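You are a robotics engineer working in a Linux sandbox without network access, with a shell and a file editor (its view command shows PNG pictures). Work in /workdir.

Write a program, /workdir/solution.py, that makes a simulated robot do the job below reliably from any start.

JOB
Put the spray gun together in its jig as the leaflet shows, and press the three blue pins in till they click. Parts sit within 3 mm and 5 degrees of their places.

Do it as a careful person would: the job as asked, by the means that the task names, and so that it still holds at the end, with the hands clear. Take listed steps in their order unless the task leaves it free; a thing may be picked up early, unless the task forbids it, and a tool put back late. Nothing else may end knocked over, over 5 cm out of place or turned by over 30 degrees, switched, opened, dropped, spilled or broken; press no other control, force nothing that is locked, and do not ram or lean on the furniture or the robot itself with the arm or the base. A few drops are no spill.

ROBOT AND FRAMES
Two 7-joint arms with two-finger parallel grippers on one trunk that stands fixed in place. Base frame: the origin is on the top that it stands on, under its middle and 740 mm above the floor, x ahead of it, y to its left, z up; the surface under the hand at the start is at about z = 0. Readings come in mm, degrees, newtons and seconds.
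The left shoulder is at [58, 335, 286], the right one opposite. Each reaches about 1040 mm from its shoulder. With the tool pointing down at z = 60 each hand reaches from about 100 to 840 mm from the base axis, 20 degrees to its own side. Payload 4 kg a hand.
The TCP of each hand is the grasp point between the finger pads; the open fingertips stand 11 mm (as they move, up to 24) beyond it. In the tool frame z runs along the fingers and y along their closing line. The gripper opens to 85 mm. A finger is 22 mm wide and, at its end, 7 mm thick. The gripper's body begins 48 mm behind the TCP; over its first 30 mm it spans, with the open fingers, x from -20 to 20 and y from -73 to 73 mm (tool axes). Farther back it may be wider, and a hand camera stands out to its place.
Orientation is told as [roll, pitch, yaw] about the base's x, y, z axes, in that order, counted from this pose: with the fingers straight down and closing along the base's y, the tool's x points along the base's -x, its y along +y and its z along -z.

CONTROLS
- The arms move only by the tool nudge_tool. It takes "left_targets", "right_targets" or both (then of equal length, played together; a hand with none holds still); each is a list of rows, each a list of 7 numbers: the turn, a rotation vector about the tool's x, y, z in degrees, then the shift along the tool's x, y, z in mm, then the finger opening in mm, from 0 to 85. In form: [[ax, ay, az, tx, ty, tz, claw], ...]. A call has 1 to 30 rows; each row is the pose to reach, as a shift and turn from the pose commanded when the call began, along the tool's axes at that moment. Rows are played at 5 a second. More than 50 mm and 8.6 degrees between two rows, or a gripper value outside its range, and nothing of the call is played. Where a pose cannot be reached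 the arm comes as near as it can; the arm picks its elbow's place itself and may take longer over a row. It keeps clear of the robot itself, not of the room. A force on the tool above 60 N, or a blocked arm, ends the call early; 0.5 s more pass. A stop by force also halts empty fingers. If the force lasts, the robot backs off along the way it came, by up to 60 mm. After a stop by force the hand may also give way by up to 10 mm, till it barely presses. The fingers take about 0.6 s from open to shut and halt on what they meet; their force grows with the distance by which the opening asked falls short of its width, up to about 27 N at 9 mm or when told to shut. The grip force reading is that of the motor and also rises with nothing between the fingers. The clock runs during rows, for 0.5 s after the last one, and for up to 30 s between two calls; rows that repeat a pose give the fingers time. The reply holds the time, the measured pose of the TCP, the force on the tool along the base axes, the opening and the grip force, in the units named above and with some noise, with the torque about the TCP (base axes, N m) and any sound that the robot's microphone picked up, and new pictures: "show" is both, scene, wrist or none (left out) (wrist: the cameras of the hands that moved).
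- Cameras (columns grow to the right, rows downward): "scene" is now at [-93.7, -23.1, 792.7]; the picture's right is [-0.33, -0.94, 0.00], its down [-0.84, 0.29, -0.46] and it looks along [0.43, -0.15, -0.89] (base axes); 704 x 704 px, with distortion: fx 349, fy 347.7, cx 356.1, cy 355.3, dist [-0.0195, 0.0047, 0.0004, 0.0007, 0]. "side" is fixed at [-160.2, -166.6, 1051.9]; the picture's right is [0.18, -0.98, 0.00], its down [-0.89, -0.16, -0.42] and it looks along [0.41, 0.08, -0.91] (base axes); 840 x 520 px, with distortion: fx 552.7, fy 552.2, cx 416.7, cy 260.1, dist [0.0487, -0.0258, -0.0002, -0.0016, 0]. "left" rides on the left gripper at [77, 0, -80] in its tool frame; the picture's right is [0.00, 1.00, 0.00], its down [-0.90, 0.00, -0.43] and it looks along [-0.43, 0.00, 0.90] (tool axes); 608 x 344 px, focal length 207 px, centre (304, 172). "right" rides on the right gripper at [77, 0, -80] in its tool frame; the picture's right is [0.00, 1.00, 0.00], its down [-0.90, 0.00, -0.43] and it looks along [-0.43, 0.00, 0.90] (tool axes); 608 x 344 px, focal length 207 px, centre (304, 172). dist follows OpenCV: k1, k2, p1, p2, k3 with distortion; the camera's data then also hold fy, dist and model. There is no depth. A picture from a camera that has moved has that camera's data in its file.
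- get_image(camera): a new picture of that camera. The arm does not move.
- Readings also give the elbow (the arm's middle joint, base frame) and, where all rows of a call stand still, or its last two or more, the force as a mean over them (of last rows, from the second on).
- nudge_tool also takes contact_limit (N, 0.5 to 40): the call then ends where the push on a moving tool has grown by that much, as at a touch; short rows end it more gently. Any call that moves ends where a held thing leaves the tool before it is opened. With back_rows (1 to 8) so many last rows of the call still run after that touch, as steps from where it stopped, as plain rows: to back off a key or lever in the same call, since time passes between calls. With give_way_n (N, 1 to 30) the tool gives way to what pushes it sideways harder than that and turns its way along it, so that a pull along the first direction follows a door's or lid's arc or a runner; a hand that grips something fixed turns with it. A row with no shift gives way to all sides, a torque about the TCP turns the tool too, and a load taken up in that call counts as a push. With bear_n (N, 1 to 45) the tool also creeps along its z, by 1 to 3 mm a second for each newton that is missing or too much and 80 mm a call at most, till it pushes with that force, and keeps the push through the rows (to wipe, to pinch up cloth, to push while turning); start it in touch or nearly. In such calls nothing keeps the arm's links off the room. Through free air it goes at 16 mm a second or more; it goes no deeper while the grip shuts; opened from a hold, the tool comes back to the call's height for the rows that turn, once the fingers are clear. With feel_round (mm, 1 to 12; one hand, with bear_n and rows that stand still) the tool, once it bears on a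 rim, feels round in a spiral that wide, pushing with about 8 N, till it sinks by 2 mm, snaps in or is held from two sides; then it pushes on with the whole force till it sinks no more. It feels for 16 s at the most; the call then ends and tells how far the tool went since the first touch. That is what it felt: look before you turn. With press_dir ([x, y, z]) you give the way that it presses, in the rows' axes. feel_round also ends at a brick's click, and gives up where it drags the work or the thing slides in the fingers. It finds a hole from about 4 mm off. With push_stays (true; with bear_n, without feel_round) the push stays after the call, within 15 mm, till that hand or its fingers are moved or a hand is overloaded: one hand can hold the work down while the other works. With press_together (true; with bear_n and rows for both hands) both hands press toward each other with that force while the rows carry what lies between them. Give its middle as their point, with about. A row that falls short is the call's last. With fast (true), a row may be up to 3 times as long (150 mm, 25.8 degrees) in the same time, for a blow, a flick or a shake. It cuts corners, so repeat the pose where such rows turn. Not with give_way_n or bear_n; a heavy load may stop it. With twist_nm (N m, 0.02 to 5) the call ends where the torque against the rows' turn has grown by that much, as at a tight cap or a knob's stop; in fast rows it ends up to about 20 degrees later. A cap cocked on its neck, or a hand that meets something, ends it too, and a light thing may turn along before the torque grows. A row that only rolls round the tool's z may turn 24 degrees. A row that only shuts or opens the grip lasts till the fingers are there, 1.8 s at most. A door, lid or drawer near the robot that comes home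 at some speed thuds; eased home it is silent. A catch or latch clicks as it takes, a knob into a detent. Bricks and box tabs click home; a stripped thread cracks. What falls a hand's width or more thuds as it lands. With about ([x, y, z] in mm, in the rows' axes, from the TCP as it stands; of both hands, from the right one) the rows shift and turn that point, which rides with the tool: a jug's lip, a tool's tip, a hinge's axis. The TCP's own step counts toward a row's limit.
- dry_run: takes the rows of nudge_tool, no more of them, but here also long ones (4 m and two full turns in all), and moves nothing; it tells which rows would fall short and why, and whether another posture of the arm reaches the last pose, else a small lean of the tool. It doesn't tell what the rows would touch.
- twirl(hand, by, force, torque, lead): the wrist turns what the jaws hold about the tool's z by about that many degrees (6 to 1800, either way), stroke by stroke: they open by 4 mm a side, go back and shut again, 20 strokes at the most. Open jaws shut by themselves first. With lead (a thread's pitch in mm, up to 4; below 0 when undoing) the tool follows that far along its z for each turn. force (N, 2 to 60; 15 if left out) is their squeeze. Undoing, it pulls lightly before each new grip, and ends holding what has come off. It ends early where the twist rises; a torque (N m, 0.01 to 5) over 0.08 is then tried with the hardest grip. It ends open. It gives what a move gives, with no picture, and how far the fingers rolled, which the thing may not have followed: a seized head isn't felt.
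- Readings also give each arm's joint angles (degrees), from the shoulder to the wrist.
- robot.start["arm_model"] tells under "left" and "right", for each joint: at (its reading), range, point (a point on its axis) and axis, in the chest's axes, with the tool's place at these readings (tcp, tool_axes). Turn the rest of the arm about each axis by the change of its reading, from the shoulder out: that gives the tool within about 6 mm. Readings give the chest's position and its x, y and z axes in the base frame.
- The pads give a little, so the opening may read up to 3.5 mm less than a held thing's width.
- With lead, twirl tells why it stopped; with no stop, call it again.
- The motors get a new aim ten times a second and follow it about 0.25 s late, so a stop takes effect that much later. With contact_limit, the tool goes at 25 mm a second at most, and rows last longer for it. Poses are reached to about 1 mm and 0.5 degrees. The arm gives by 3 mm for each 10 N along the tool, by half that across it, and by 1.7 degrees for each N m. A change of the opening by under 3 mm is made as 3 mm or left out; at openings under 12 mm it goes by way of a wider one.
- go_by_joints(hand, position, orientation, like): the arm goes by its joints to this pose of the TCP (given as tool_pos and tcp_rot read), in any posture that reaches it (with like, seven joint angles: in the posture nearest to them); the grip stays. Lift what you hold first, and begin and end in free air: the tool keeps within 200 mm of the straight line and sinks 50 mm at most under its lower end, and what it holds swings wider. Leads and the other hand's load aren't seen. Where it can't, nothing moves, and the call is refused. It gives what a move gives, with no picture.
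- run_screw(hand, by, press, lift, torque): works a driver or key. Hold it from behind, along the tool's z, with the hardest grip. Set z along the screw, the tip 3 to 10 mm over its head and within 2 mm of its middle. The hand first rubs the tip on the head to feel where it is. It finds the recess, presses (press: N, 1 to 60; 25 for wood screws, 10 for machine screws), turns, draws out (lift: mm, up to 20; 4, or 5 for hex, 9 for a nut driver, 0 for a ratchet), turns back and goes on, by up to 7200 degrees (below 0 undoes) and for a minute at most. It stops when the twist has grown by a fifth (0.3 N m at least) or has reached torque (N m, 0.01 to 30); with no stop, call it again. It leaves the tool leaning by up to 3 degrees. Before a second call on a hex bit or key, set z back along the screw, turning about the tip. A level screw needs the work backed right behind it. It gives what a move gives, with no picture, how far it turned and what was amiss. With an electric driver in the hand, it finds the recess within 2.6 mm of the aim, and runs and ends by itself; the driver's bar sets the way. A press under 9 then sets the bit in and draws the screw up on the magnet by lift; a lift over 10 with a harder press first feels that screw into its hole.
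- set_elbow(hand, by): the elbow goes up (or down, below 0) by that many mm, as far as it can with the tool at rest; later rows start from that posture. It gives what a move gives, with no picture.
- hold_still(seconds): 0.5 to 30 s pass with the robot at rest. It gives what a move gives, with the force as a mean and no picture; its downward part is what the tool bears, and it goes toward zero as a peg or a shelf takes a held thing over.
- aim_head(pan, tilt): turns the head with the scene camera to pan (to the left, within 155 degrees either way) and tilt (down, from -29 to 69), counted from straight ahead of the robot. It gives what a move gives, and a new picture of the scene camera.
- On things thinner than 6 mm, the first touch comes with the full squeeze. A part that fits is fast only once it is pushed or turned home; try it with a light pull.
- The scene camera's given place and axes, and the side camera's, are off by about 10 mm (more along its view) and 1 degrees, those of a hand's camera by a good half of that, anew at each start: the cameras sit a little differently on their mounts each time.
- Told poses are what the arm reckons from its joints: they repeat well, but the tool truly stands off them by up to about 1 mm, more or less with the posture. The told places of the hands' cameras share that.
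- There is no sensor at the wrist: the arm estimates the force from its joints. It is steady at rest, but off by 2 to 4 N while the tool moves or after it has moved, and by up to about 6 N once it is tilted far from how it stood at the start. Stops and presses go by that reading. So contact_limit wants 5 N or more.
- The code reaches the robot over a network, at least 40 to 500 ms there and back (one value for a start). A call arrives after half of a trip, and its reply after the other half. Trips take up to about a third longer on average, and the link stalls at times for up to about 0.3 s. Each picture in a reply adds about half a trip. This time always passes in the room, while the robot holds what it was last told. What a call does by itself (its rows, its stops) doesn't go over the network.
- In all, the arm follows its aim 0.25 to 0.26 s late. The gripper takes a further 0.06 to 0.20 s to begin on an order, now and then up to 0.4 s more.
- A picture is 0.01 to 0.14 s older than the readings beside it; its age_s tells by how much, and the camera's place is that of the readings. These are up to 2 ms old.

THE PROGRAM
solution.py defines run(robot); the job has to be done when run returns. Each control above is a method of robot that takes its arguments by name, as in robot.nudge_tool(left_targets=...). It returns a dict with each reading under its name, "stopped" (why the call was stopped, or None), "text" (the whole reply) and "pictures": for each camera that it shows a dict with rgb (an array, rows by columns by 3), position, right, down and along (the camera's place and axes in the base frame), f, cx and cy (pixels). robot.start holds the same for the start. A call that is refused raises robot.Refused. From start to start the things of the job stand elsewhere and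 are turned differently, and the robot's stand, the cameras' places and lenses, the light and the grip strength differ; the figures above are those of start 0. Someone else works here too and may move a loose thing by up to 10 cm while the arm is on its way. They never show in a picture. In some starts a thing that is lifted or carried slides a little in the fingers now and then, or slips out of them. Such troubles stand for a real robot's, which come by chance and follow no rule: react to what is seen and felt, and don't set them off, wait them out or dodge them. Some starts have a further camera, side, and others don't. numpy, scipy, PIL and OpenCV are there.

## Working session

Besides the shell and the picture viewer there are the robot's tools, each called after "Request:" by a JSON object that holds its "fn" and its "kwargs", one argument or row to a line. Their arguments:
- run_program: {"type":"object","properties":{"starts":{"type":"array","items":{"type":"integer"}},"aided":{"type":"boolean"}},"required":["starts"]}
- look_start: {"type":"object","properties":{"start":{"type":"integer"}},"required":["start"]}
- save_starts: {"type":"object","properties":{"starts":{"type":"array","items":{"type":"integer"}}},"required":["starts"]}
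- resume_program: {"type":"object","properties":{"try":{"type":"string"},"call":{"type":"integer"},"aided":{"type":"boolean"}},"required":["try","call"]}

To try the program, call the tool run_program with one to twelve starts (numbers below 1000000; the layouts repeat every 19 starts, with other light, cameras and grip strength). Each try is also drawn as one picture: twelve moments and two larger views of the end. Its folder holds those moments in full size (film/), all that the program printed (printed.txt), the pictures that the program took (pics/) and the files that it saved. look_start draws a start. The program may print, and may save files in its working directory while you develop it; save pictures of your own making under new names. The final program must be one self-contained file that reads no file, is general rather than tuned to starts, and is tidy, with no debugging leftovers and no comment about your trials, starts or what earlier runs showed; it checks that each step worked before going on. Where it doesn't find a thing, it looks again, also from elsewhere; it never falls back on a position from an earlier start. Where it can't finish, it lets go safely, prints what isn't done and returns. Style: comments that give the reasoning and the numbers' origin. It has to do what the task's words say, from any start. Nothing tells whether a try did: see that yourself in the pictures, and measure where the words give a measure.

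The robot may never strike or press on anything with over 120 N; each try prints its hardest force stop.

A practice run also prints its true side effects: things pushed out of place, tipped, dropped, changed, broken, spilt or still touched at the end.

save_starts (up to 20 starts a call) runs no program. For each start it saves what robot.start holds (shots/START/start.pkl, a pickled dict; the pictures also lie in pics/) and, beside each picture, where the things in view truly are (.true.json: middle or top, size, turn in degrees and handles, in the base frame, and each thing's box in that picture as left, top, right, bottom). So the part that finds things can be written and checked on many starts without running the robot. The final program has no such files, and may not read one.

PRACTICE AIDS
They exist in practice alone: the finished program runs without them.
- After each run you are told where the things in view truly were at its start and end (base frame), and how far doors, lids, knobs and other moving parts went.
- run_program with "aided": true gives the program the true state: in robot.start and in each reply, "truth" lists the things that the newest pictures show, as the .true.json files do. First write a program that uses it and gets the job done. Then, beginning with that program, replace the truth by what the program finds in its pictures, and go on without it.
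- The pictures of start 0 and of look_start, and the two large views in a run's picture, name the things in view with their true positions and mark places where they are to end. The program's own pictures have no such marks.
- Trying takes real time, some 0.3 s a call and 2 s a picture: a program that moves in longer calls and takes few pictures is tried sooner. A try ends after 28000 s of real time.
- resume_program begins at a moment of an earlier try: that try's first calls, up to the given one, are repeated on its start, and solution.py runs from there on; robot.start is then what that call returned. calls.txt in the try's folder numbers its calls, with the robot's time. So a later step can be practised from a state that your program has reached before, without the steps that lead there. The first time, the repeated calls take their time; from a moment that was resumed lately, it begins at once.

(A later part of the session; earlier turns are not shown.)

```bash
cd /workdir && ls && wc -l src/*.py dev/*.py && cat src/a_head.py src/b_vision.py
```

```text
dev
pics
runs
shots
solution.py
src
start0
tmp
    65 src/a_head.py
   255 src/b_vision.py
    98 src/c_parts.py
   123 src/d_body.py
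   117 src/e_room.py
   212 src/f_arm.py
    71 src/g_grips.py
   212 src/h_station.py
   138 src/i_find.py
   301 src/j_job.py
    39 dev/base0.py
     4 dev/build.py
    64 dev/bundle.py
    41 dev/cal0.py
    33 dev/env.py
    41 dev/fit2.py
    54 dev/fitparts.py
    48 dev/geo.py
    88 dev/hooks.py
    33 dev/kin0.py
    22 dev/shapes0.py
    15 dev/show.py
    27 dev/t_cal.py
    27 dev/t_cover.py
    13 dev/t_map.py
    15 dev/t_pock.py
    16 dev/t_search.py
    16 dev/t_shell.py
    13 dev/t_shell2.py
    15 dev/t_spr.py
    19 dev/t_valve.py
    10 dev/undef.py
    13 dev/vw.py
    14 dev/x1.py
    30 dev/x2.py
     8 dev/x3.py
  2310 total
import collections
import functools
import itertools

import cv2
import numpy as np
from scipy import ndimage
from scipy.spatial.transform import Rotation

# ----------------------------------------------------------------------------
# Frames.  A pose is a 4 x 4 matrix; lengths are mm and angles degrees.
# ----------------------------------------------------------------------------

UP = np.array([0.0, 0.0, 1.0])
DOWN = np.diag([-1.0, 1.0, -1.0, 1.0])  # the tool at roll, pitch, yaw = 0


def frame(shift=(0, 0, 0), turn=(0, 0, 0)):
    """The pose with this shift and this rotation vector."""
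    pose = np.eye(4)
    pose[:3, :3] = cv2.Rodrigues(np.radians(np.array(turn, float)))[0]
    pose[:3, 3] = shift
    return pose


def flat(x, y, yaw=0.0, z=0.0):
    """A level pose."""
    return frame((x, y, z), (0, 0, yaw))


def inverse(pose):
    back = np.eye(4)
    back[:3, :3] = pose[:3, :3].T
    back[:3, 3] = -pose[:3, :3].T @ pose[:3, 3]
    return back


def carry(pose, points):
    """Points of the pose's frame, in the outer frame."""
    return np.asarray(points, float) @ pose[:3, :3].T + pose[:3, 3]


def shifted(pose, by):
    """The pose moved along the outer frame's axes."""
    return frame(by) @ pose


def turn_of(pose):
    return Rotation.from_matrix(pose[:3, :3]).as_rotvec(degrees=True)


def yaw_of(pose):
    return float(np.degrees(np.arctan2(pose[1, 0], pose[0, 0])))


def apart(a, b):
    """The distance and the angle between two poses."""
    step = inverse(a) @ b
    return float(np.linalg.norm(step[:3, 3])), float(np.linalg.norm(turn_of(step)))


def unit(v):
    return v / np.maximum(np.linalg.norm(v, axis=-1, keepdims=True), 1e-9)


# ----------------------------------------------------------------------------
# Pictures, and the fit of a known shape to the edges in them.
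# ----------------------------------------------------------------------------

BENCH_RGB = np.array([100.0, 120.0, 100.0])


class Camera:
    """A pinhole with OpenCV's distortion; size is the picture's (columns, rows)."""

    def __init__(self, pose, f, centre, size, dist=None):
        self.pose, self.f, self.centre, self.size, self.dist = pose, f, centre, size, dist

    @property
    def eye(self):
        return self.pose[:3, 3]

    def depth(self, points):
        return (points - self.eye) @ self.pose[:3, 2]

    def project(self, points):
        local = (points - self.eye) @ self.pose[:3, :3]
        p = local[..., :2] / np.maximum(local[..., 2:], 1.0)
        if self.dist is not None:
            k1, k2, p1, p2, k3 = self.dist
            p = np.clip(p, -1.6, 1.6)  # outside the picture the polynomial folds back
            x, y = p[..., 0], p[..., 1]
            r2 = x * x + y * y
            k = 1 + r2 * (k1 + r2 * (k2 + r2 * k3))
            p = np.stack([x * k + 2 * p1 * x * y + p2 * (r2 + 2 * x * x),
                          y * k + 2 * p2 * x * y + p1 * (r2 + 2 * y * y)], -1)
        return np.clip(p * self.f + self.centre, -2e4, 2e4)

    def on_plane(self, pixels, z):
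        """Where these pixels' rays meet the level z; far away for rays that miss it."""
        p = (np.asarray(pixels, float) - self.centre) / self.f
        if self.dist is not None:
            p = cv2.undistortPoints(p.reshape(-1, 1, 2), np.eye(3),
                                    np.array(self.dist)).reshape(p.shape)
        rays = p @ self.pose[:3, :2].T + self.pose[:3, 2]
        return self.eye + rays * (z - self.eye[2]) / np.minimum(rays[..., 2:], -1e-3)

    def inside(self, pixels, margin=3):
        return ((pixels > margin) & (pixels < self.size - 1 - margin)).all(-1)

    def mask(self, shape, pose, margin=0):
        """The pixels that the shape covers, and those within margin pixels of them."""
        covered = np.zeros(self.size[::-1], np.uint8)
        for piece in shape.pieces:
            corners = carry(pose, piece)
            if self.depth(corners).max() > 0:
                corners = np.int32(np.round(self.project(corners) * 16))
                cv2.fillConvexPoly(covered, cv2.convexHull(corners), 1, shift=4)
        for rings in shape.faces:
            rings = [np.int32(np.round(self.project(carry(pose, r)) * 16)) for r in rings]
            cv2.fillPoly(covered, rings, 1, shift=4)
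        return cv2.dilate(covered, np.ones((2 * margin + 1,) * 2)) if margin else covered


def told_pose(picture):
    axes = np.array([picture["right"], picture["down"], picture["along"]], float).T
    return frame(picture["position"], Rotation.from_matrix(axes).as_rotvec(degrees=True))


class View(Camera):
    """A picture, with the pose of its camera; gains takes out the colour cast."""

    def __init__(self, picture, pose, gains=1.0):
        self.rgb = np.float32(picture["rgb"][..., :3] * gains)
        # The told centre counts from the picture's corner, OpenCV's from a pixel's middle.
        super().__init__(pose, np.array([picture["f"], picture.get("fy") or picture["f"]]),
                         np.array([picture["cx"], picture["cy"]]) - 0.5,
                         np.array(self.rgb.shape[1::-1]), picture.get("dist"))
        self.hidden = np.zeros(self.rgb.shape[:2], np.uint8)  # where the robot is in the way

    def colours(self):
        """The classes of pixels.  Logs of ratios don't change in a shadow; 0 is the bench."""
        rgb = cv2.GaussianBlur(self.rgb, (0, 0), 0.6)
        log = np.log(rgb + 6) - np.log(BENCH_RGB + 6)
        red, blue, light = log[..., 0] - log[..., 1], log[..., 2] - log[..., 1], rgb.mean(2)
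        green = red + 0.3 * blue < 0.07  # daylight trades a little red for blue
        brass = (red < 0.5) & (blue < -0.35)
        # A spring's turns are thin, bright and grey, and 7 px apart at the most.
        turns = (morph(log[..., 2], cv2.MORPH_TOPHAT, 7) > 0.22) & (abs(red - blue) < 0.4) & (light > 60)
        return {name: np.float32(pixels) for name, pixels in {
            "bench": green & (abs(blue - red) < 0.28) & (red > -0.15) & (light > 20),
            "red": (red > 0.55) & (blue > -0.2),
            "blue": blue - red > 0.35,
            "yellow": brass,
            "metal": np.maximum(brass, 0.7 * ~green),  # brass, with steel as a weaker sign
            "wood": (red > 0.24) & (red < 0.5) & (blue > -0.38) & (blue < -0.05),
            "dark": ~green & (light < 95) & (abs(red - blue) < 0.22),
            "white": ~green & (light > 110) & (abs(red - blue) < 0.25),
            "coil": morph(morph(turns, cv2.MORPH_CLOSE, 9), cv2.MORPH_OPEN, 5),
        }.items()}

    def seen(self, points):
        """The pixels of these points, and which of them are in open view."""
        pixels = self.project(points)
        free = sample(self.hidden, pixels, cv2.INTER_NEAREST) == 0
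        return pixels, free & self.inside(pixels) & (self.depth(points) > 0)


def colour_gains(picture):
    """The factors that turn this camera's green of the bench into BENCH_RGB."""
    view = View(picture, told_pose(picture))
    ahead = box(np.arange(100, 600, 8), np.arange(-300, 300, 8), (0,))
    pixels, seen = view.seen(ahead)
    rgb = sample(cv2.blur(view.rgb, (5, 5)), pixels[seen]) + 3
    green = np.log(rgb[:, 1]) - np.log(rgb[:, ::2]).mean(1)
    return BENCH_RGB / (np.median(rgb[green >= min(0.12, np.quantile(green, 0.8))], 0) - 3)


def morph(image, operation, size):
    return cv2.morphologyEx(np.float32(image), operation,
                            cv2.getStructuringElement(cv2.MORPH_ELLIPSE, (size, size)))


def sample(image, pixels, how=cv2.INTER_LINEAR):
    """The image at an array of pixel places."""
    if not pixels.size:
        return np.zeros(pixels.shape[:-1] + image.shape[2:], image.dtype)
    grid = np.float32(pixels).reshape(len(pixels), -1, 2)
    values = cv2.remap(image, grid, None, how, borderMode=cv2.BORDER_REPLICATE)
    return values.reshape(pixels.shape[:-1] + image.shape[2:])


def outline(view, shape, pose, spacing=2.5):
    """Points of the shape on its silhouette, with the outward normals in the picture."""
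    points, normals = [], []
    for piece in shape.pieces:
        pixels = view.project(carry(pose, piece))
        hull = cv2.convexHull(np.float32(pixels), returnPoints=False).ravel()
        after = np.roll(hull, -1)
        sides = pixels[after] - pixels[hull]
        lengths = np.linalg.norm(sides, axis=1)
        ends = np.cumsum(lengths)
        along = np.arange(spacing / 2, min(ends[-1], 3000), spacing)
        k = np.searchsorted(ends, along)
        share = (1 - (ends[k] - along) / lengths[k])[:, None]
        points.append(piece[hull[k]] * (1 - share) + piece[after[k]] * share)
        normals.append(unit(sides[k])[:, ::-1] * [1, -1])
    points, normals = np.vstack(points), np.vstack(normals)
    pixels = view.project(carry(pose, points))
    # What counts is an edge with the shape on one side only, for 3 px each way.
    own = view.mask(shape, pose)
    keep = view.inside(pixels)
    for step, wanted in ((1.6, 0), (3.0, 0), (-1.2, 1)):
        keep &= sample(own, pixels + step * normals, cv2.INTER_NEAREST) == wanted
    return points[keep], normals[keep]


def find_edges(image, tint, pixels, normals, reach):
    """The strongest step along each normal, to a tenth of a pixel, and its height.

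    The step is a fall of rgb @ tint going outward, or with no tint any change of colour.
    """
    steps = np.arange(-reach - 1.5, reach + 1.6, 0.5)
    line = pixels[:, None] + steps[:, None] * normals[:, None]
    beside = (normals[:, ::-1] * [1, -1])[:, None]
    rgb = sum(sample(image, line + k * beside, cv2.INTER_CUBIC) for k in (-1, 0, 1)) / 3
    fall = (rgb[:, :-4] + rgb[:, 1:-3] - rgb[:, 3:-1] - rgb[:, 4:]) / 2
    fall = np.linalg.norm(fall, axis=2) if tint is None else fall @ tint
    best = np.argmax(fall[:, 1:-1], axis=1) + 1
    a, b, c = (fall[np.arange(len(best)), best + k] for k in (-1, 0, 1))
    vertex = np.clip(0.5 * (a - c) / np.minimum(a - 2 * b + c, -1e-6), -1, 1)
    offset = steps[2:-2][best] + 0.5 * vertex
    return pixels + offset[:, None] * normals, np.where((b >= a) & (b >= c), b, 0)


def fit(targets, sigma, reaches=(6, 4, 2.5, 2, 2)):
    """Least-squares fit of shapes to the edges of their pictures.

    A target is (view, shape, place, hidden): place(x) is the shape's pose for the
    unknowns x, which start at zero and stray by about sigma; hidden masks pixels
    that must not be used.  Returns x and, for each target, the number of silhouette
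    points in sight and the share of them that lie within a pixel of an edge.
    """
    sigma = np.array(sigma, float)
    x = np.zeros(len(sigma))
    for reach in reaches:
        matches = []
        for view, shape, place, hidden in targets:
            pose = place(x)
            points, normals = outline(view, shape, pose)
            pixels = view.project(carry(pose, points))
            free = sample(hidden, pixels, cv2.INTER_NEAREST) == 0
            points, normals, pixels = points[free], normals[free], pixels[free]
            edges, height = find_edges(view.rgb, shape.tint, pixels, normals, reach)
            good = height > shape.least_step
            matches.append((points[good], normals[good], edges[good], len(points)))

        def misses(x):
            return [((view.project(carry(place(x), points)) - edges) * normals).sum(1)
                    for (view, _, place, _), (points, normals, edges, _) in zip(targets, matches)]

        now = np.concatenate(misses(x))
        slope = np.stack([(np.concatenate(misses(x + 0.01 * e)) - now) / 0.01
                          for e in np.eye(len(x))], 1)
        step = np.zeros(len(x))
        for scale in reach * np.array([1, 0.5, 0.3, 0.2, 0.2]):
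            # Neighbouring points share their errors, so each counts as 0.6 px unsure.
            weight = 1 / (1 + ((now + slope @ step) / scale) ** 2) ** 2 / 0.6 ** 2
            normal = slope.T @ (slope * weight[:, None]) + np.diag(sigma ** -2)
            step = -np.linalg.solve(normal, slope.T @ (weight * now) + x / sigma ** 2)
        x = x + step
    counts = [match[3] for match in matches]
    shares = [float((np.abs(m) < 1).sum() / max(n, 1)) for m, n in zip(misses(x), counts)]
    return x, counts, shares


def search(view, shape, rest, backdrop="bench", wanted=lambda spot: True):
    """Where the shape may lie as in the pose rest, by its colour: (score, pose), best first.

    Round each blob of the colour, the picture is redrawn as if the camera looked straight
    down, so that the shape's image only shifts as it moves, and matched in every heading.
    The score is the share of the image that has the colour, times the share of a narrow
    ring round it that is backdrop (None: any other colour).  What is out of sight counts
    as 0.35.
    """
    corners = carry(rest, shape.corners)
    middle = (corners.min(0) + corners.max(0)) / 2
    extent = np.linalg.norm((corners - middle)[:, :2], axis=1).max()
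    colour = view.colours[shape.colour] * (1 - view.hidden)
    backdrop = view.colours[backdrop] if backdrop else 1 - view.colours[shape.colour]
    _, _, stats, centres = cv2.connectedComponentsWithStats(np.uint8(colour))
    finds = []
    for area, spot in zip(stats[1:, 4], view.on_plane(centres[1:], middle[2])):
        height, far = view.eye[2] - spot[2], np.linalg.norm(spot - view.eye)
        area *= (view.depth(spot) / view.f[0]) ** 2 * view.depth(spot) / height
        if not 0.07 < area / shape.area < 6 or far > min(3 * height, 1400) or not wanted(spot):
            continue
        cell = (extent + 10 * far / height) / 30
        plan = Camera(frame(view.eye, (180, 0, 0)), height / cell,
                      65 - (spot - view.eye)[:2] * [1, -1] / cell, np.array([131, 131]))
        pixels, seen = view.seen(plan.on_plane(np.dstack(np.mgrid[:131, :131][::-1]), spot[2]))
        own, behind = (np.float32(np.where(seen, sample(image, pixels), 0.35))
                       for image in (colour, backdrop))
        if (behind[35:96, 35:96] > 0.5).mean() < 0.08:
            continue

        def match(yaw):
            pose = flat(*spot[:2], yaw) @ frame(-middle * [1, 1, 0]) @ rest
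            image = np.float32(plan.mask(shape, pose)[30:101, 30:101])
            inner, outer = (cv2.dilate(image, np.ones((k, k))) for k in (3, 7))
            ring = outer - inner
            score = (cv2.matchTemplate(own, image / image.sum(), cv2.TM_CCORR)
                     * cv2.matchTemplate(behind, ring / ring.sum(), cv2.TM_CCORR))
            _, top, _, (column, row) = cv2.minMaxLoc(score)
            return top, yaw, shifted(pose, ((column - 30) * cell, (30 - row) * cell, 0))

        rough = max(map(match, range(0, 360, 9)))[1]
        finds.append(max(map(match, rough + np.arange(-4.5, 5, 1.5)))[::2])
    return sorted(finds, key=lambda find: -find[0])
```

```bash
cd /workdir && cat src/c_parts.py src/d_body.py src/e_room.py
```

```text
# ----------------------------------------------------------------------------
# The kit.  Sizes are measured from hand-camera pictures of the parts.  Each part's
# frame is parallel to the gun's when it is in place: the muzzle points along -x,
# the grip hangs along -y, z = 0 is the bench and the origin the jig's middle.
# ----------------------------------------------------------------------------


class Shape:
    """A union of convex pieces, each given by its corners, and of flat faces.

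    colour names its class of pixels; rgb @ tint falls by least_step or more at its edge.
    """

    def __init__(self, pieces, colour=None, tint=None, least_step=8, faces=()):
        self.pieces, self.faces = pieces, faces
        self.colour, self.least_step = colour, least_step
        self.tint = None if tint is None else np.float32(tint)
        self.corners = np.vstack(pieces)
        self.middle = (self.corners.min(0) + self.corners.max(0)) / 2

    def area(self):
        """Seen from above, in square mm."""
        above = Camera(frame((0, 0, 1e4), (180, 0, 0)), 1e4, 250, np.array([500, 500]))
        return float(above.mask(self, np.eye(4)).sum())


def lift(xy, z):
    return np.c_[xy, np.full(len(xy), z)]


def circle(x, y, radius):
    angles = np.arange(20) * np.pi / 10
    return np.c_[x + radius * np.cos(angles), y + radius * np.sin(angles)]


def bar(a, b, radius, z0, z1):
    """An upright bar with round ends at a and b."""
    rim = np.vstack([circle(*a, radius), circle(*b, radius)])
    return np.vstack([lift(rim, z0), lift(rim, z1)])


def box(xs, ys, zs):
    return np.array([(x, y, z) for x in xs for y in ys for z in zs], float)


def rod(x, y, heading, profile):
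    """A level turned piece from (x, y, 0) on; profile holds (distance, radius)."""
    rings = [np.c_[np.full(20, along), circle(0, 0, radius)] for along, radius in profile]
    return carry(flat(x, y, heading), np.vstack(rings))


def slab(polygons, profile, *look):
    """A plate with windows; profile holds (inset of the edge, z)."""
    def inset(corners, by):
        normals = unit(np.roll(corners, -1, 0) - corners)[:, ::-1] * [-1, 1]
        mitre = normals + np.roll(normals, 1, 0)
        return corners + by * mitre / (mitre * normals).sum(1)[:, None]

    faces = [[lift(inset(p, by), z) for p in polygons] for by, z in profile]
    walls = [np.array([face[j][i] for face in faces for i in (k - 1, k)])
             for j, p in enumerate(polygons) for k in range(len(p))]
    return Shape(walls, *look, faces=faces)


OUTLINE = np.array([(-92.9, 89.0), (-92.5, 47.5), (-62.6, 45.1), (-51.9, 32.2), (-34.2, -67.1),
                    (-15.6, -91.5), (51.9, -91.5), (95.1, -82.3), (71.4, 30.4), (75.0, 75.1),
                    (59.0, 91.2)])
WINDOW = np.array([(-39.2, 28.3), (26.8, 28.3), (46.5, -67.6), (-22.2, -67.6)])
POCKET = np.array([(-33.2, 48.7), (-8.3, 48.7), (-8.3, 61.5), (-33.2, 61.5)])  # 14.5 high
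CATCH_POST, TRIGGER_POST = (35.2, -79.0), (1.2, 42.4)
PIN_HOLES = [(-72.9, 58.1), (63.2, 63.3), (79.1, -67.0)]
FLOOR, RIM, TOP = 10.0, 20.0, 34.0  # the shell's floor and rim; the tops of posts and cover

PLATE = Shape([box((-106.7, 106.7), (-102.7, 102.7), (0, 6))], "white", (1, 0, 0), 20)
SHELL = slab([OUTLINE, WINDOW], [(1, 6), (0, 7), (0, RIM)], "dark", (-1, -1, -1), 60)
GUN = slab([OUTLINE, WINDOW], [(1, 6), (0, 7), (0, 33), (1, TOP)], "dark", (-1, -1, -1), 60)
COVER = slab([OUTLINE, WINDOW], [(0, 0), (0, 13), (1, 14)], "dark", (0.8, -2, 0.8), 10)
LABEL = Shape([box((-50.4, 20.4), (64.0, 80.6), (14,))], "white", (1, 1, 1), 60)
CATCH = Shape([bar((0, 0), (0, 0), 7.1, 0, 19), bar((0, 0), (-4.6, 26), 4.5, 0.5, 18.5),
               bar((0, 0), (-17, 0), 4, 0.5, 18.5)], "yellow", (1, 0, -1), 20)
BLADE = [(0, 14), (0, 0), (-4, -37.5), (-2.2, -81.4), (2.7, -119.2)]
TRIGGER = Shape([bar((0, 0), (0, 0), 8.5, 0, 19)]
                + [bar(a, b, 6, 0, 19) for a, b in zip(BLADE, BLADE[1:])], "red", (1, -1, 0), 20)
# The valve's origin is the middle of its brass block, a pin's the top of its head.
TUBES = [(-137.9, 8.5, 180.0), (25.8, -164.35, -80.2)]
BRASS = Shape([box((-13.5, 13.5), (-14.7, 14.7), (-9.4, 9.4))]
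              + [rod(*end, profile) for end in TUBES for profile in
                 ([(0, 8.4), (1, 9.35), (7.4, 9.35), (8.4, 8.4)],
                  [(8.4, 7.1), (18.4, 7.1), (19.4, 6.1)])], "yellow", (1, 0, -1), 20)
PIPES = Shape([rod(*end, [(-length, 6), (0, 6)]) for end, length in zip(TUBES, (125, 152))])
VALVE = Shape(BRASS.pieces + PIPES.pieces, "metal")
PIN = Shape([rod(0, 0, 0, [(0, 4.35), (1.4, 5.75), (9, 5.75)]),
             rod(0, 0, 0, [(5, 2.4), (25, 2.4), (26.8, 1.2)])], "blue", (-1, 0, 1), 15)
BLOCK = Shape([box((-54.75, 54.75), (-37.75, 37.75), (0, 20))], "wood", (1, -0.75, 0), 12)
SPRING = Shape([rod(0, 0, 0, [(-11.5, 4.8), (11.5, 4.8)])], "coil")  # as it shows; it is 25 x 11


# ----------------------------------------------------------------------------
# The robot's body: the gripper's shape, and the arm's kinematics.
# ----------------------------------------------------------------------------

LENS = frame((77, 0, -80), (0, -25.5, 0)) @ flat(0, 0, 90)  # the hand camera, as it is told
# Balls (x, y, z, radius) round the stand's foot, its bracket and its pole, which leans back.
STAND = np.array([(0, 0, 20, 45), (35, 0, 75, 34)]
                 + [(-0.25 * z, 0, 70 + z, 26) for z in range(0, 560, 25)], float)


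def tip_beyond(opening):
    """How far the fingertips stand beyond the TCP: from 11 mm open to 24 mm shut."""
    return 24 - 13 * (max(opening, 0) / 85) ** 2.3


def fingers(opening):
    """The pads (22 x 7 x 37.5 mm) and the links behind them, in the tool frame."""
    half, tip = max(opening, 0) / 2, tip_beyond(opening)
    pieces = []
    for side in (1, -1):
        pieces.append(box((-11, 11), side * (half + np.array([0, 7])), (tip - 37.5, tip)))
        pieces.append(box((-10, 10), side * (half + np.array([3, 12])), (tip - 37.5, tip - 9)))
        pieces.append(np.vstack([
            box((-14, 14), side * (half + np.array([0, 15])), (tip - 37.5,)),
            box((-20, 20), side * np.array([0, min(half + 52, 73)]), (-78,)),
            box((-20, 20), side * np.array([half / 2, min(half + 45, 73)]), (-48,))]))
    return Shape(pieces)


@functools.lru_cache
def hand_points(opening):
    """Points on the skin of the fingers, the gripper's body and the camera, in the tool frame."""
    def cage(xs, ys, zs, step):
        axes = [np.linspace(a, b, int(abs(b - a) / step) + 2) for a, b in (xs, ys, zs)]
        return box(*axes)

    half, tip = opening / 2, tip_beyond(opening)
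    points = [cage((45, 95), (-50, 50), (-110, -70), 22), cage((-32, 32), (-32, 32), (-85, -85), 22)]
    for side in (1, -1):
        points.append(cage((-11, 11), side * (half + np.array([0, 7])), (tip, tip), 4))
        points.append(cage((-11, 11), side * (half + np.array([0, 7])), (tip - 30, tip - 10), 12))
        points.append(cage((-14, 14), [side * (half + 15)] * 2, [tip - 37.5] * 2, 15))
        points.append(cage((-20, 20), (0, side * min(half + 48, 73)), (-78, -48), 31))
    return np.unique(np.vstack(points), axis=0)


def balls_shape(balls):
    """Rows of (x, y, z, radius) as a Shape."""
    rays = box(*[(-1, 0, 1)] * 3)
    return Shape([ball[:3] + ball[3] * unit(rays) for ball in balls])


class Chain:
    """An arm as a ball joint, an elbow and a ball joint; good to about 10 mm.

    Its seven joints turn about z, y, z, y, z, y, z; the signs are those of arm_model's axes.
    """

    SIGNS = {"left": [-1, 1, 1, 1, 1, 1, 1], "right": [1, 1, -1, 1, -1, 1, -1]}
    SWIVELS = np.radians(np.arange(-80, 81, 10))  # of the elbow, from its highest place

    def __init__(self, start, side):
        model = start["arm_model"][side]
        points = np.array(model["point"] + [model["tcp"]]) + start["chest position"]
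        self.shoulder = np.array([*points[0, :2], points[1, 2]])
        self.links = np.linalg.norm(np.diff(points[1::2], axis=0), axis=1)
        self.low, self.high = np.array(model["range"]).T
        self.signs = np.array(self.SIGNS[side])
        self.column = np.array([(*self.shoulder[:2], z, 52) for z in range(20, 300, 45)])

    def forward(self, joints):
        """For rows of joint angles: the tool's poses, and balls round the moving links."""
        angles = np.atleast_2d(joints) * self.signs
        upper = Rotation.from_euler("ZYZ", angles[:, :3], degrees=True)
        lower = upper * Rotation.from_euler("Y", angles[:, 3:4], degrees=True)
        hand = lower * Rotation.from_euler("ZYZ", angles[:, 4:] + [0, 0, 180], degrees=True)
        at, balls = np.tile(self.shoulder, (len(angles), 1)), []
        # Balls stand so far along each link; the last 110 mm are the gripper's.
        for link, length, spots, radius in zip(
                (upper, lower, hand), self.links,
                (np.arange(0, 1, 0.125), np.arange(0, 1, 0.15), np.arange(0, 0.65, 0.16)),
                (52, 48, 42)):
            step = link.apply(UP) * length
            balls += [np.c_[at + share * step, np.full(len(at), radius)] for share in spots]
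            at = at + step
        poses = np.tile(np.eye(4), (len(at), 1, 1))
        poses[:, :3, :3], poses[:, :3, 3] = hand.as_matrix(), at
        return poses, np.stack(balls, 1)

    def postures(self, pose):
        """The joint angles that give this pose, for each swivel; none if it is too far."""
        upper, lower, hand = self.links
        span = pose[:3, 3] - hand * pose[:3, 2] - self.shoulder
        length = np.linalg.norm(span)
        bend = (length ** 2 - upper ** 2 - lower ** 2) / (2 * upper * lower)
        if abs(bend) >= 1:
            return np.zeros((0, 7))
        along = span / length
        above = unit(UP - along * along[2])
        foot = (upper ** 2 - lower ** 2 + length ** 2) / (2 * length)
        elbows = foot * along + np.sqrt(upper ** 2 - foot ** 2) * (
            np.outer(np.cos(self.SWIVELS), above)
            + np.outer(np.sin(self.SWIVELS), np.cross(along, above)))
        hinge = unit(np.cross(elbows, span))
        first, second = (np.stack([np.cross(hinge, z), hinge, z], 2)
                         for z in (unit(elbows), unit(span - elbows)))

        def euler(m):
            return [np.arctan2(m[:, 1, 2], m[:, 0, 2]), np.arccos(np.clip(m[:, 2, 2], -1, 1)),
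                    np.arctan2(m[:, 2, 1], -m[:, 2, 0])]

        wrist = second.transpose(0, 2, 1) @ (pose[:3, :3] * [-1, -1, 1])
        angles = [*euler(first), np.full(len(elbows), np.arccos(bend)), *euler(wrist)]
        return np.degrees(angles).T * self.signs

    def body(self, joints):
        """Balls round the whole arm, with its gripper and camera."""
        (pose,), (balls,) = self.forward(joints)
        hand = np.array([(0, 35, -60, 45), (0, -35, -60, 45), (0, 35, -10, 35), (0, -35, -10, 35),
                         (65, 25, -95, 40), (65, -25, -95, 40)], float)
        return np.vstack([self.column, balls, np.c_[carry(pose, hand[:, :3]), hand[:, 3]]])


# ----------------------------------------------------------------------------
# What is in the way: a map of the bench, and heights over it.
# ----------------------------------------------------------------------------

LOOSE = 22.0  # no loose part is higher; one may have been put anywhere
CELL = 2.0
CORNER = np.array([-220.0, -860.0])  # the map spans both arms' reach
GRID = box(np.arange(CORNER[0], 1100, CELL), np.arange(CORNER[1], 860, CELL), (0,))
GRID = GRID.reshape(660, 860, 3)


def cells(points, size=CELL):
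    """The map's rows and columns under these points."""
    index = np.round((np.asarray(points)[..., :2] - CORNER) / size).astype(int)
    last = np.array(GRID.shape[:2]) * CELL // size - 1
    return tuple(np.moveaxis(np.clip(index, 0, last.astype(int)), -1, 0))


def footprint(shape, pose, margin):
    """The cells under the shape's convex hull, and within margin of it."""
    covered = np.zeros(GRID.shape[:2], np.uint8)
    hull = cv2.convexHull(np.int32(np.stack(cells(carry(pose, shape.corners))[::-1], 1)))
    cv2.fillConvexPoly(covered, hull, 1)
    cv2.polylines(covered, [hull], True, 1, 1 + int(2 * margin / CELL))
    return covered > 0


def distance_to(chosen):
    return CELL * cv2.distanceTransform(np.uint8(~chosen), cv2.DIST_L2, 5)


class Bench:
    """Which cells have been seen, which were green when last seen, and which ever were.

    A picture also shows as taken the cells that lie behind a thing.  So only cells that
    were never green can hold something tall; on the others a loose part may lie.
    """

    def __init__(self):
        self.seen, self.bare, self.low = np.zeros((3, *GRID.shape[:2]), bool)

    def take_in(self, view, radius=np.inf, without=None):
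        """Enter a picture, within radius of its camera; without masks a thing to leave out."""
        green = view.colours["bench"]
        if without is not None:
            green = np.maximum(green, without)
        near = np.linalg.norm(GRID[..., :2] - view.eye[:2], axis=2) < radius
        window = np.ix_(near.any(1), near.any(0))
        pixels, seen = view.seen(GRID[window])
        bare = cv2.medianBlur(np.uint8(sample(green, pixels) > 0.5), 3) > 0
        # The robot's mask is rough: what isn't green just beside it may be the robot too.
        seen &= near[window] & (bare | (sample(cv2.dilate(view.hidden, np.ones((41, 41))), pixels) == 0))
        self.bare[window] = np.where(seen, bare, self.bare[window])
        self.low[window] |= seen & bare
        self.seen[window] |= seen

    def heights(self, jig, slabs):
        """The greatest likely height of each cell; slabs holds (shape, pose, height).

        A thing is taken to be as high as a loose part at its edge, and to rise from there
        by 2.1 in 1, as a leaflet on its stand does, to a little above the leaflet's 265 mm.
        What is over 100 mm wide rises from its front edge alone: a leaflet's sides are
        sheer.  Cells never seen take after the nearest seen one.  A wall may stand where
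        the bench ends behind the jig.
        """
        low = morph(self.low, cv2.MORPH_OPEN, 7) > 0  # a print has green specks
        for shape, pose, _ in slabs:
            low |= footprint(shape, pose, 24)
        inward = distance_to(low)
        tall = distance_to(morph(self.seen & ~self.low & ~low, cv2.MORPH_OPEN, 5) > 0) < inward
        wide = cv2.morphologyEx(np.uint8(tall), cv2.MORPH_OPEN, np.ones((51, 51)))
        run, depth = wide.copy(), np.zeros_like(inward)
        for step in range(4, 128, 4):
            shift = np.c_[np.eye(2), step / CELL * jig[1::-1, 1]]
            run &= cv2.warpAffine(wide, shift, wide.shape[::-1], flags=cv2.INTER_NEAREST)
            depth += 4 * run
        heights = np.where(tall, np.minimum(LOOSE + 2.1 * np.maximum(inward, depth), 280), 0)
        heights = np.where(self.bare, 0, np.maximum(heights, LOOSE * self.seen))
        for shape, pose, height in slabs:
            heights[footprint(shape, pose, 0)] = height
        across, behind = np.moveaxis((GRID[..., :2] - jig[:2, 3]) @ jig[:2, :2], -1, 0)
        heights[behind > np.quantile(behind[low & (abs(across) < 700)], 0.995)] = 2000
        return np.float32(np.where(tall & self.bare, cv2.dilate(heights, np.ones((9, 9))), heights))


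class Room:
    """Heights with the fixed parts of the robot, given as balls, standing on them."""

    def __init__(self, heights, balls, floor):
        heights = np.maximum(heights, np.float32(floor))
        for ball in balls[np.argsort(balls[:, 2] + balls[:, 3])]:
            if ball[2] + ball[3] > heights[cells(ball)]:
                row, column = map(int, cells(ball))
                cv2.circle(heights, (column, row), int(ball[3] / CELL), ball[2] + ball[3], -1)
        self.close = cv2.dilate(heights, np.ones((3, 3)))
        self.wide = cv2.dilate(heights, np.ones((13, 13)))
        self.wide[self.wide > 0] += 8
        # The lowest place for the middle of a link 55 mm in radius, on a 10 mm grid.
        square = 55.0 ** 2 - ((10 * np.mgrid[-5:6, -5:6]) ** 2).sum(0)
        self.under_links = ndimage.grey_dilation(
            self.close[::5, ::5], footprint=square > 0, structure=np.sqrt(np.abs(square)))

    def rub(self, points):
        """About the number of points inside things, plus a little for those near them.

        A loose part may be brushed aside; points that meet anything higher count fivefold.
        """
        where, z = cells(points), points[..., 2]
        inside, near = ((np.clip(heights[where] - z, 0, 6) * np.where(z > 30, 5, 1)).sum(-1) / 6
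                        for heights in (self.close, self.wide))
        return inside + 0.01 * near

    def headroom(self, balls):
        """How far the lowest of each row of balls is above what is under it."""
        return (balls[..., 2] - self.under_links[cells(balls, 10)]).min(-1)
```

```bash
cd /workdir && cat src/f_arm.py src/g_grips.py
```

```text
# ----------------------------------------------------------------------------
# Moving an arm.
# ----------------------------------------------------------------------------


class Mishap(Exception):
    """A step didn't go as meant; it can be tried again."""


class Refusal(Mishap):
    """The robot didn't take an order."""


def tool_pose(place, yaw, lean=0.0):
    """The tool pointing down, its camera toward yaw; lean tips the fingers toward that side."""
    return flat(*place[:2], yaw + 180, place[2]) @ frame(turn=(0, lean, 0)) @ DOWN


def heading_and_lean(pose):
    """The tool's turn, split into a turn about the upright and a tilt before it."""
    x, y, z, w = Rotation.from_matrix((pose @ DOWN)[:3, :3]).as_quat()
    heading = np.degrees(2 * np.arctan2(z, w))
    return heading, turn_of(flat(0, 0, -heading) @ pose @ DOWN)


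class Arm:
    """One arm with its hand and camera."""

    def __init__(self, station, side):
        self.station, self.side = station, side
        self.chain = Chain(station.reply, side)
        self.aim, self.opening = self.pose, 85.0  # as last commanded
        self.mount = None  # the camera's true place in its told one, once it is measured
        self.load = None  # (shape, pose in the tool frame) of what the hand holds

    def reading(self, name):
        return np.array(self.station.reply[f"{self.side}_{name}"], float)

    @property
    def pose(self):
        turn = Rotation.from_euler("xyz", self.reading("tcp_rot"), degrees=True)
        return frame(self.reading("tool_pos"), turn.as_rotvec(degrees=True)) @ DOWN

    @property
    def joints(self):
        return self.reading("joint angles")

    @property
    def gap(self):
        return float(self.reading("finger_gap"))

    def skin(self):
        """Points round the hand and its load, in the tool frame."""
        points = hand_points(5 * round(self.gap / 5))
        if self.load:
            shape, held = self.load
            points = np.vstack([points, carry(held, shape.corners[::3])])
        return points

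    def strain(self, joints, room):
        """A cost for each posture: near a joint's end, a singular point or an obstacle."""
        if not len(joints):
            return np.zeros(0)
        slack = np.minimum(joints - self.chain.low, self.chain.high - joints)
        slack[:, 3] = np.minimum(slack[:, 3] + 3, joints[:, 3] - 18)  # a straight elbow is weak
        balls = self.chain.forward(joints)[1]
        headroom = room.headroom(balls[:, 3:])  # the first three balls are the shoulder's own
        sunk = (self.chain.shoulder[2] + self.chain.links[0] - balls[:, 8, 2]) / 200
        cost = ((np.maximum(22 - slack, 0) / 9) ** 2).sum(1) + sunk ** 2
        cost += (np.maximum(18 - np.abs(joints[:, [1, 5]]), 0) / 12).sum(1) ** 2
        cost += np.maximum(25 - headroom, 0) / 12
        return np.where((slack.min(1) > 5) & (headroom > 0), cost, np.inf)

    def cost(self, pose, room, points, above=0):
        """How bad the best way is to stand in this pose; points are the hand's skin.

        What is lower than the level above doesn't count as an obstacle.
        """
        rub = room.rub(np.maximum(carry(pose, points), (-np.inf, -np.inf, above)))
        if rub > 20:
            return np.inf
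        return 2 * rub + self.strain(self.chain.postures(pose), room).min(initial=np.inf)

    def paths(self, goal):
        """Rows of poses from here to the goal, the low and straight ones first.

        The others bend round the shoulder, or away from what stands behind the jig.
        """
        start, jig = self.pose, self.station.jig
        (heading, lean), (last_heading, last_lean) = map(heading_and_lean, (start, goal))
        short = (last_heading - heading + 180) % 360 - 180
        a, b = (complex(*(pose[:2, 3] - self.chain.shoulder[:2])) for pose in (start, goal))
        ways = [lambda t: a + (b - a) * t, lambda t: a * (b / a) ** t,
                lambda t: a + (b - a) * t - 90 * np.sqrt(4 * t * (1 - t)) * complex(*jig[:2, 1])]
        for rise, way, turn in itertools.product((0, 50, 130, 240), ways,
                                                 (short, short - np.copysign(360, short))):
            count = max(abs(b - a) / 45, abs(turn) / 18, np.linalg.norm(last_lean - lean) / 15, 2)
            poses = [shifted(start, rise * UP * t) for t in np.arange(0, rise, 50) / max(rise, 1)]
            for t in np.linspace(0, 1, int(count) + 2):
                height = start[2, 3] + t * (goal[2, 3] - start[2, 3]) + rise
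                poses.append(flat(*self.chain.shoulder[:2] + [way(t).real, way(t).imag],
                                  heading + t * turn, height)
                             @ frame(turn=lean + t * (last_lean - lean)) @ DOWN)
            yield np.array(poses + [shifted(goal, z * UP) for z in np.arange(0, rise, 50)[::-1]])

    def thread(self, poses, room):
        """The cheapest unbroken row of postures through the poses (Viterbi), and its cost."""
        layers, choices, total = [self.joints[None]], [], np.zeros(1)
        for k, pose in enumerate(poses[1:], 2):
            postures = self.chain.postures(pose)
            if not len(postures):
                return None, np.inf
            jump = np.abs(postures[:, None] - layers[-1]).max(2)
            step = total + (jump / 40) ** 2 + np.where(jump > 60, 60, 0)
            weight = 2.0 if k == len(poses) else 0.15  # the hand works at the end
            total = step.min(1) + weight * self.strain(postures, room)
            layers.append(postures)
            choices.append(step.argmin(1))
        picks = [total.argmin()]
        for choice in choices[::-1]:
            picks.insert(0, choice[picks[0]])
        return [layer[k] for layer, k in zip(layers, picks)], total.min()

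    def swing(self, posture, room, rubs):
        """Whether the straight way to the posture is as free as a planned one with these rubs."""
        first = self.joints
        shares = np.linspace(0, 1, 4 + int(np.abs(posture - first).max() / 5))[:, None]
        poses, balls = self.chain.forward(first + shares * (posture - first))
        poses[:, :3, 3] += (1 - shares) * (self.pose[:3, 3] - poses[0, :3, 3])
        places = poses[:, :3, 3]
        ends = places[[0, -1], 2]
        # go_by_joints would make a detour of its own for a wide or a deep swing, and a
        # load is kept low so that it can't fall far.
        stray = np.linalg.norm(places - places[0] - shares * (places[-1] - places[0]), axis=1)
        if (stray.max() > 130 or places[:, 2].min() < ends.min() - 25
                or (self.load and places[:, 2].max() > ends.max() + 25)
                or room.headroom(balls[1:, 3:]).min() < -15):
            return False
        skin = self.skin()
        own = np.array([room.rub(carry(pose, skin)) for pose in poses])
        return own.max() < rubs.max() + 0.1 and own.mean() < rubs.mean() + 0.03

    def hop(self, pose, posture):
        """One move by the joints; tells whether the robot took the order."""
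        turn = Rotation.from_matrix((pose @ DOWN)[:3, :3])
        try:
            self.station.call("go_by_joints", hand=self.side, position=pose[:3, 3].tolist(),
                              orientation=turn.as_euler("xyz", degrees=True).tolist(),
                              like=posture.tolist())
        except Refusal:
            return False
        self.arrive(pose)
        self.check(pose, 8)
        return True

    def travel(self, goal):
        """Go through free air to the goal, in as few joint moves as keep clear of the room."""
        room, skin, routes = self.station.room(self, LOOSE), self.skin(), []
        for order, poses in enumerate(self.paths(goal)):
            rubs = np.array([room.rub(carry(pose, skin)) for pose in poses])
            extra = rubs.max() - max(rubs[0], rubs[-1]) + rubs[1:-1].mean()
            postures, cost = self.thread(poses, room) if extra < 3 + rubs[0] else (None, np.inf)
            if cost < np.inf:
                routes.append((cost + 40 * extra + 0.5 * order, poses, postures, rubs))
                if cost < 25 and extra < 0.05:
                    break
        if not routes:
            raise Mishap("the arm finds no free way")
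        _, poses, postures, rubs = min(routes, key=lambda route: route[0])
        here = 0
        while here < len(poses) - 1:
            for k in range(len(poses) - 1, here, -1):
                if ((k == here + 1 or self.swing(postures[k], room, rubs[here:k + 1]))
                        and self.hop(poses[k], postures[k])):
                    break
            else:
                self.glide(poses[k])
            here = k

    def check(self, goal, within):
        stopped = self.station.reply["stopped"]
        if stopped or apart(self.pose, goal)[0] > within:
            raise Mishap(f"a move ended early: {stopped or 'out of reach'}")

    def nudge(self, *legs, **options):
        """Go along straight legs, each (goal, opening, mm a row); tells what stopped the move."""
        rows, last = [], self.aim
        for goal, opening, stride in legs:
            step = inverse(last) @ goal
            distance, angle = apart(last, goal)
            for share in np.linspace(0, 1, int(max(distance / stride, angle / 6)) + 2)[1:]:
                row = inverse(self.aim) @ last @ frame(share * step[:3, 3], share * turn_of(step))
                rows.append([*turn_of(row).tolist(), *row[:3, 3].tolist(), float(np.clip(opening, 0, 85))])
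            last, self.opening = goal, opening
        reply = self.station.call("nudge_tool", **{self.side + "_targets": rows + rows[-1:]}, **options)
        self.arrive(last)
        return reply["stopped"]

    def arrive(self, goal):
        """Rows count from the commanded pose: the goal, unless the arm ended elsewhere."""
        missed = self.station.reply["stopped"] or apart(self.pose, goal)[0] > 3
        self.aim = self.pose if missed else goal

    def glide(self, goal, opening=None, stride=25):
        """A short straight move that should meet nothing."""
        self.nudge((goal, self.opening if opening is None else opening, stride))
        self.check(goal, 4)

    def set_fingers(self, opening):
        self.nudge((self.aim, opening, 1))


# ----------------------------------------------------------------------------
# How each part is held, and where it goes.
# ----------------------------------------------------------------------------

Grip = collections.namedtuple("Grip", "pose width opening cost")
# edges: the shapes that are fitted.  lying: the height of the origin over what it lies on.
# grips leave the fingers room in the shell; with ferry grips the part can only be moved.
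# places are in the jig's frame; the part first meets something engage mm above its place,
# and is let go drop mm above it.
Part = collections.namedtuple("Part", "name shape edges lying grips ferry places engage drop")


def pinches(x, y, headings, low, width, leans=(0,), cost=0.0, room=7):
    """Grips with the fingertips' middle at (x, y) and their lowest corner at z = low.

    The camera is toward the heading; the fingers come down with room mm to spare each side.
    """
    back = frame((0, 0, -tip_beyond(width)))
    return [Grip(tool_pose((x, y, low + 11 * abs(np.sin(np.radians(lean)))), heading, lean) @ back,
                 width, width + 2 * room, cost + abs(lean) / 8)
            for heading in headings for lean in leans]


def pin_pinch(lean):
    """A pin held by its head from behind, so that a quarter turn about the pads stands it up.

    Only the pads' lower corners take the head, to leave as much shaft free as can be.
    """
    across = 11 * np.cos(np.radians(lean))
    corner = 7.0 - 4.5 / np.tan(np.radians(lean))
    return pinches(corner + across, 0, [0], -4.5, 11.5, [lean])[0]._replace(cost=abs(60 - lean) / 4)


WIDE = (0, 15, -15, 30, -30)
CATCH_PART = Part(
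    "safety catch", CATCH, [CATCH], 0,
    pinches(-3.55, 20.2, [-80], 10.5, 9, (0, 10, -10), room=5),
    pinches(-3.7, 21, [-80, 100], 5, 9, WIDE, room=5),
    [flat(*CATCH_POST, 0, FLOOR)], TOP - FLOOR, 0)
TRIGGER_PART = Part(
    "trigger", TRIGGER, [TRIGGER], 0,
    pinches(-3.2, -30, [84], 4, 12, (0, 15, -15), room=6)
    + pinches(-3.5, -50, [92.3], 4, 12, (0, 15, -15), 2, room=6),
    [grip for x, y, heading in ((-2.7, -25, 84), (-3.5, -52, 92.3), (-2.6, -70, 92.3), (-0.3, -96, 97.4))
     for grip in pinches(x, y, [heading, heading + 180], 4, 12, WIDE, abs(y + 52) / 20, room=5)],
    [flat(*TRIGGER_POST, 0, FLOOR)], TOP - FLOOR, 0)
SPRING_PART = Part(
    "spring", SPRING, [SPRING], 5.5,
    pinches(0, 0, [0, 180], -2.3, 11, room=4), [],
    [flat(-19.8, 55, yaw, RIM) for yaw in (0, 180)], 15, 0.8)
VALVE_PART = Part(
    "valve", VALVE, [BRASS], 9.5,
    pinches(5.1, -44.5, [99.8], -3, 12, room=4),
    pinches(5.1, -44.5, [99.8, -80.2], -7, 12, WIDE),
    [flat(38, 67.2, 0, RIM)], 12, 3.3)
COVER_PART = Part(
    "cover", COVER, [COVER, LABEL], 0,
    pinches(53.6, 7.5, [101.8], 2.5, 44.2, (0, 12, -12), room=6),
    pinches(53.6, 7.5, [101.8, -78.2], 2, 44.2, WIDE) + pinches(-5, 59.3, [0, 180], 2, 62, WIDE, 1),
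    [flat(0, 0, 0, RIM)], TOP - RIM, 0)
PIN_PARTS = [Part(
    f"pin {number}", PIN, [PIN], 5.75,
    [pin_pinch(lean) for lean in (60, 52)],
    pinches(4.5, 0, [0, 180], -4, 11.5, (0,))
    + [grip for heading in (0, 180) for lean in (15, -15, 30, -30) for grip in
       pinches(4.5 + np.sign(lean) * np.cos(np.radians(heading)) * 7, 0, [heading], -4.5, 11.5, [lean])],
    [flat(*hole, yaw, TOP + 26.8 - 10) @ frame(turn=(0, 90, 0)) for yaw in range(0, 360, 20)], 10, 0)
    for number, hole in enumerate(PIN_HOLES, 1)]
PARTS = [CATCH_PART, TRIGGER_PART, SPRING_PART, VALVE_PART, COVER_PART] + PIN_PARTS
```

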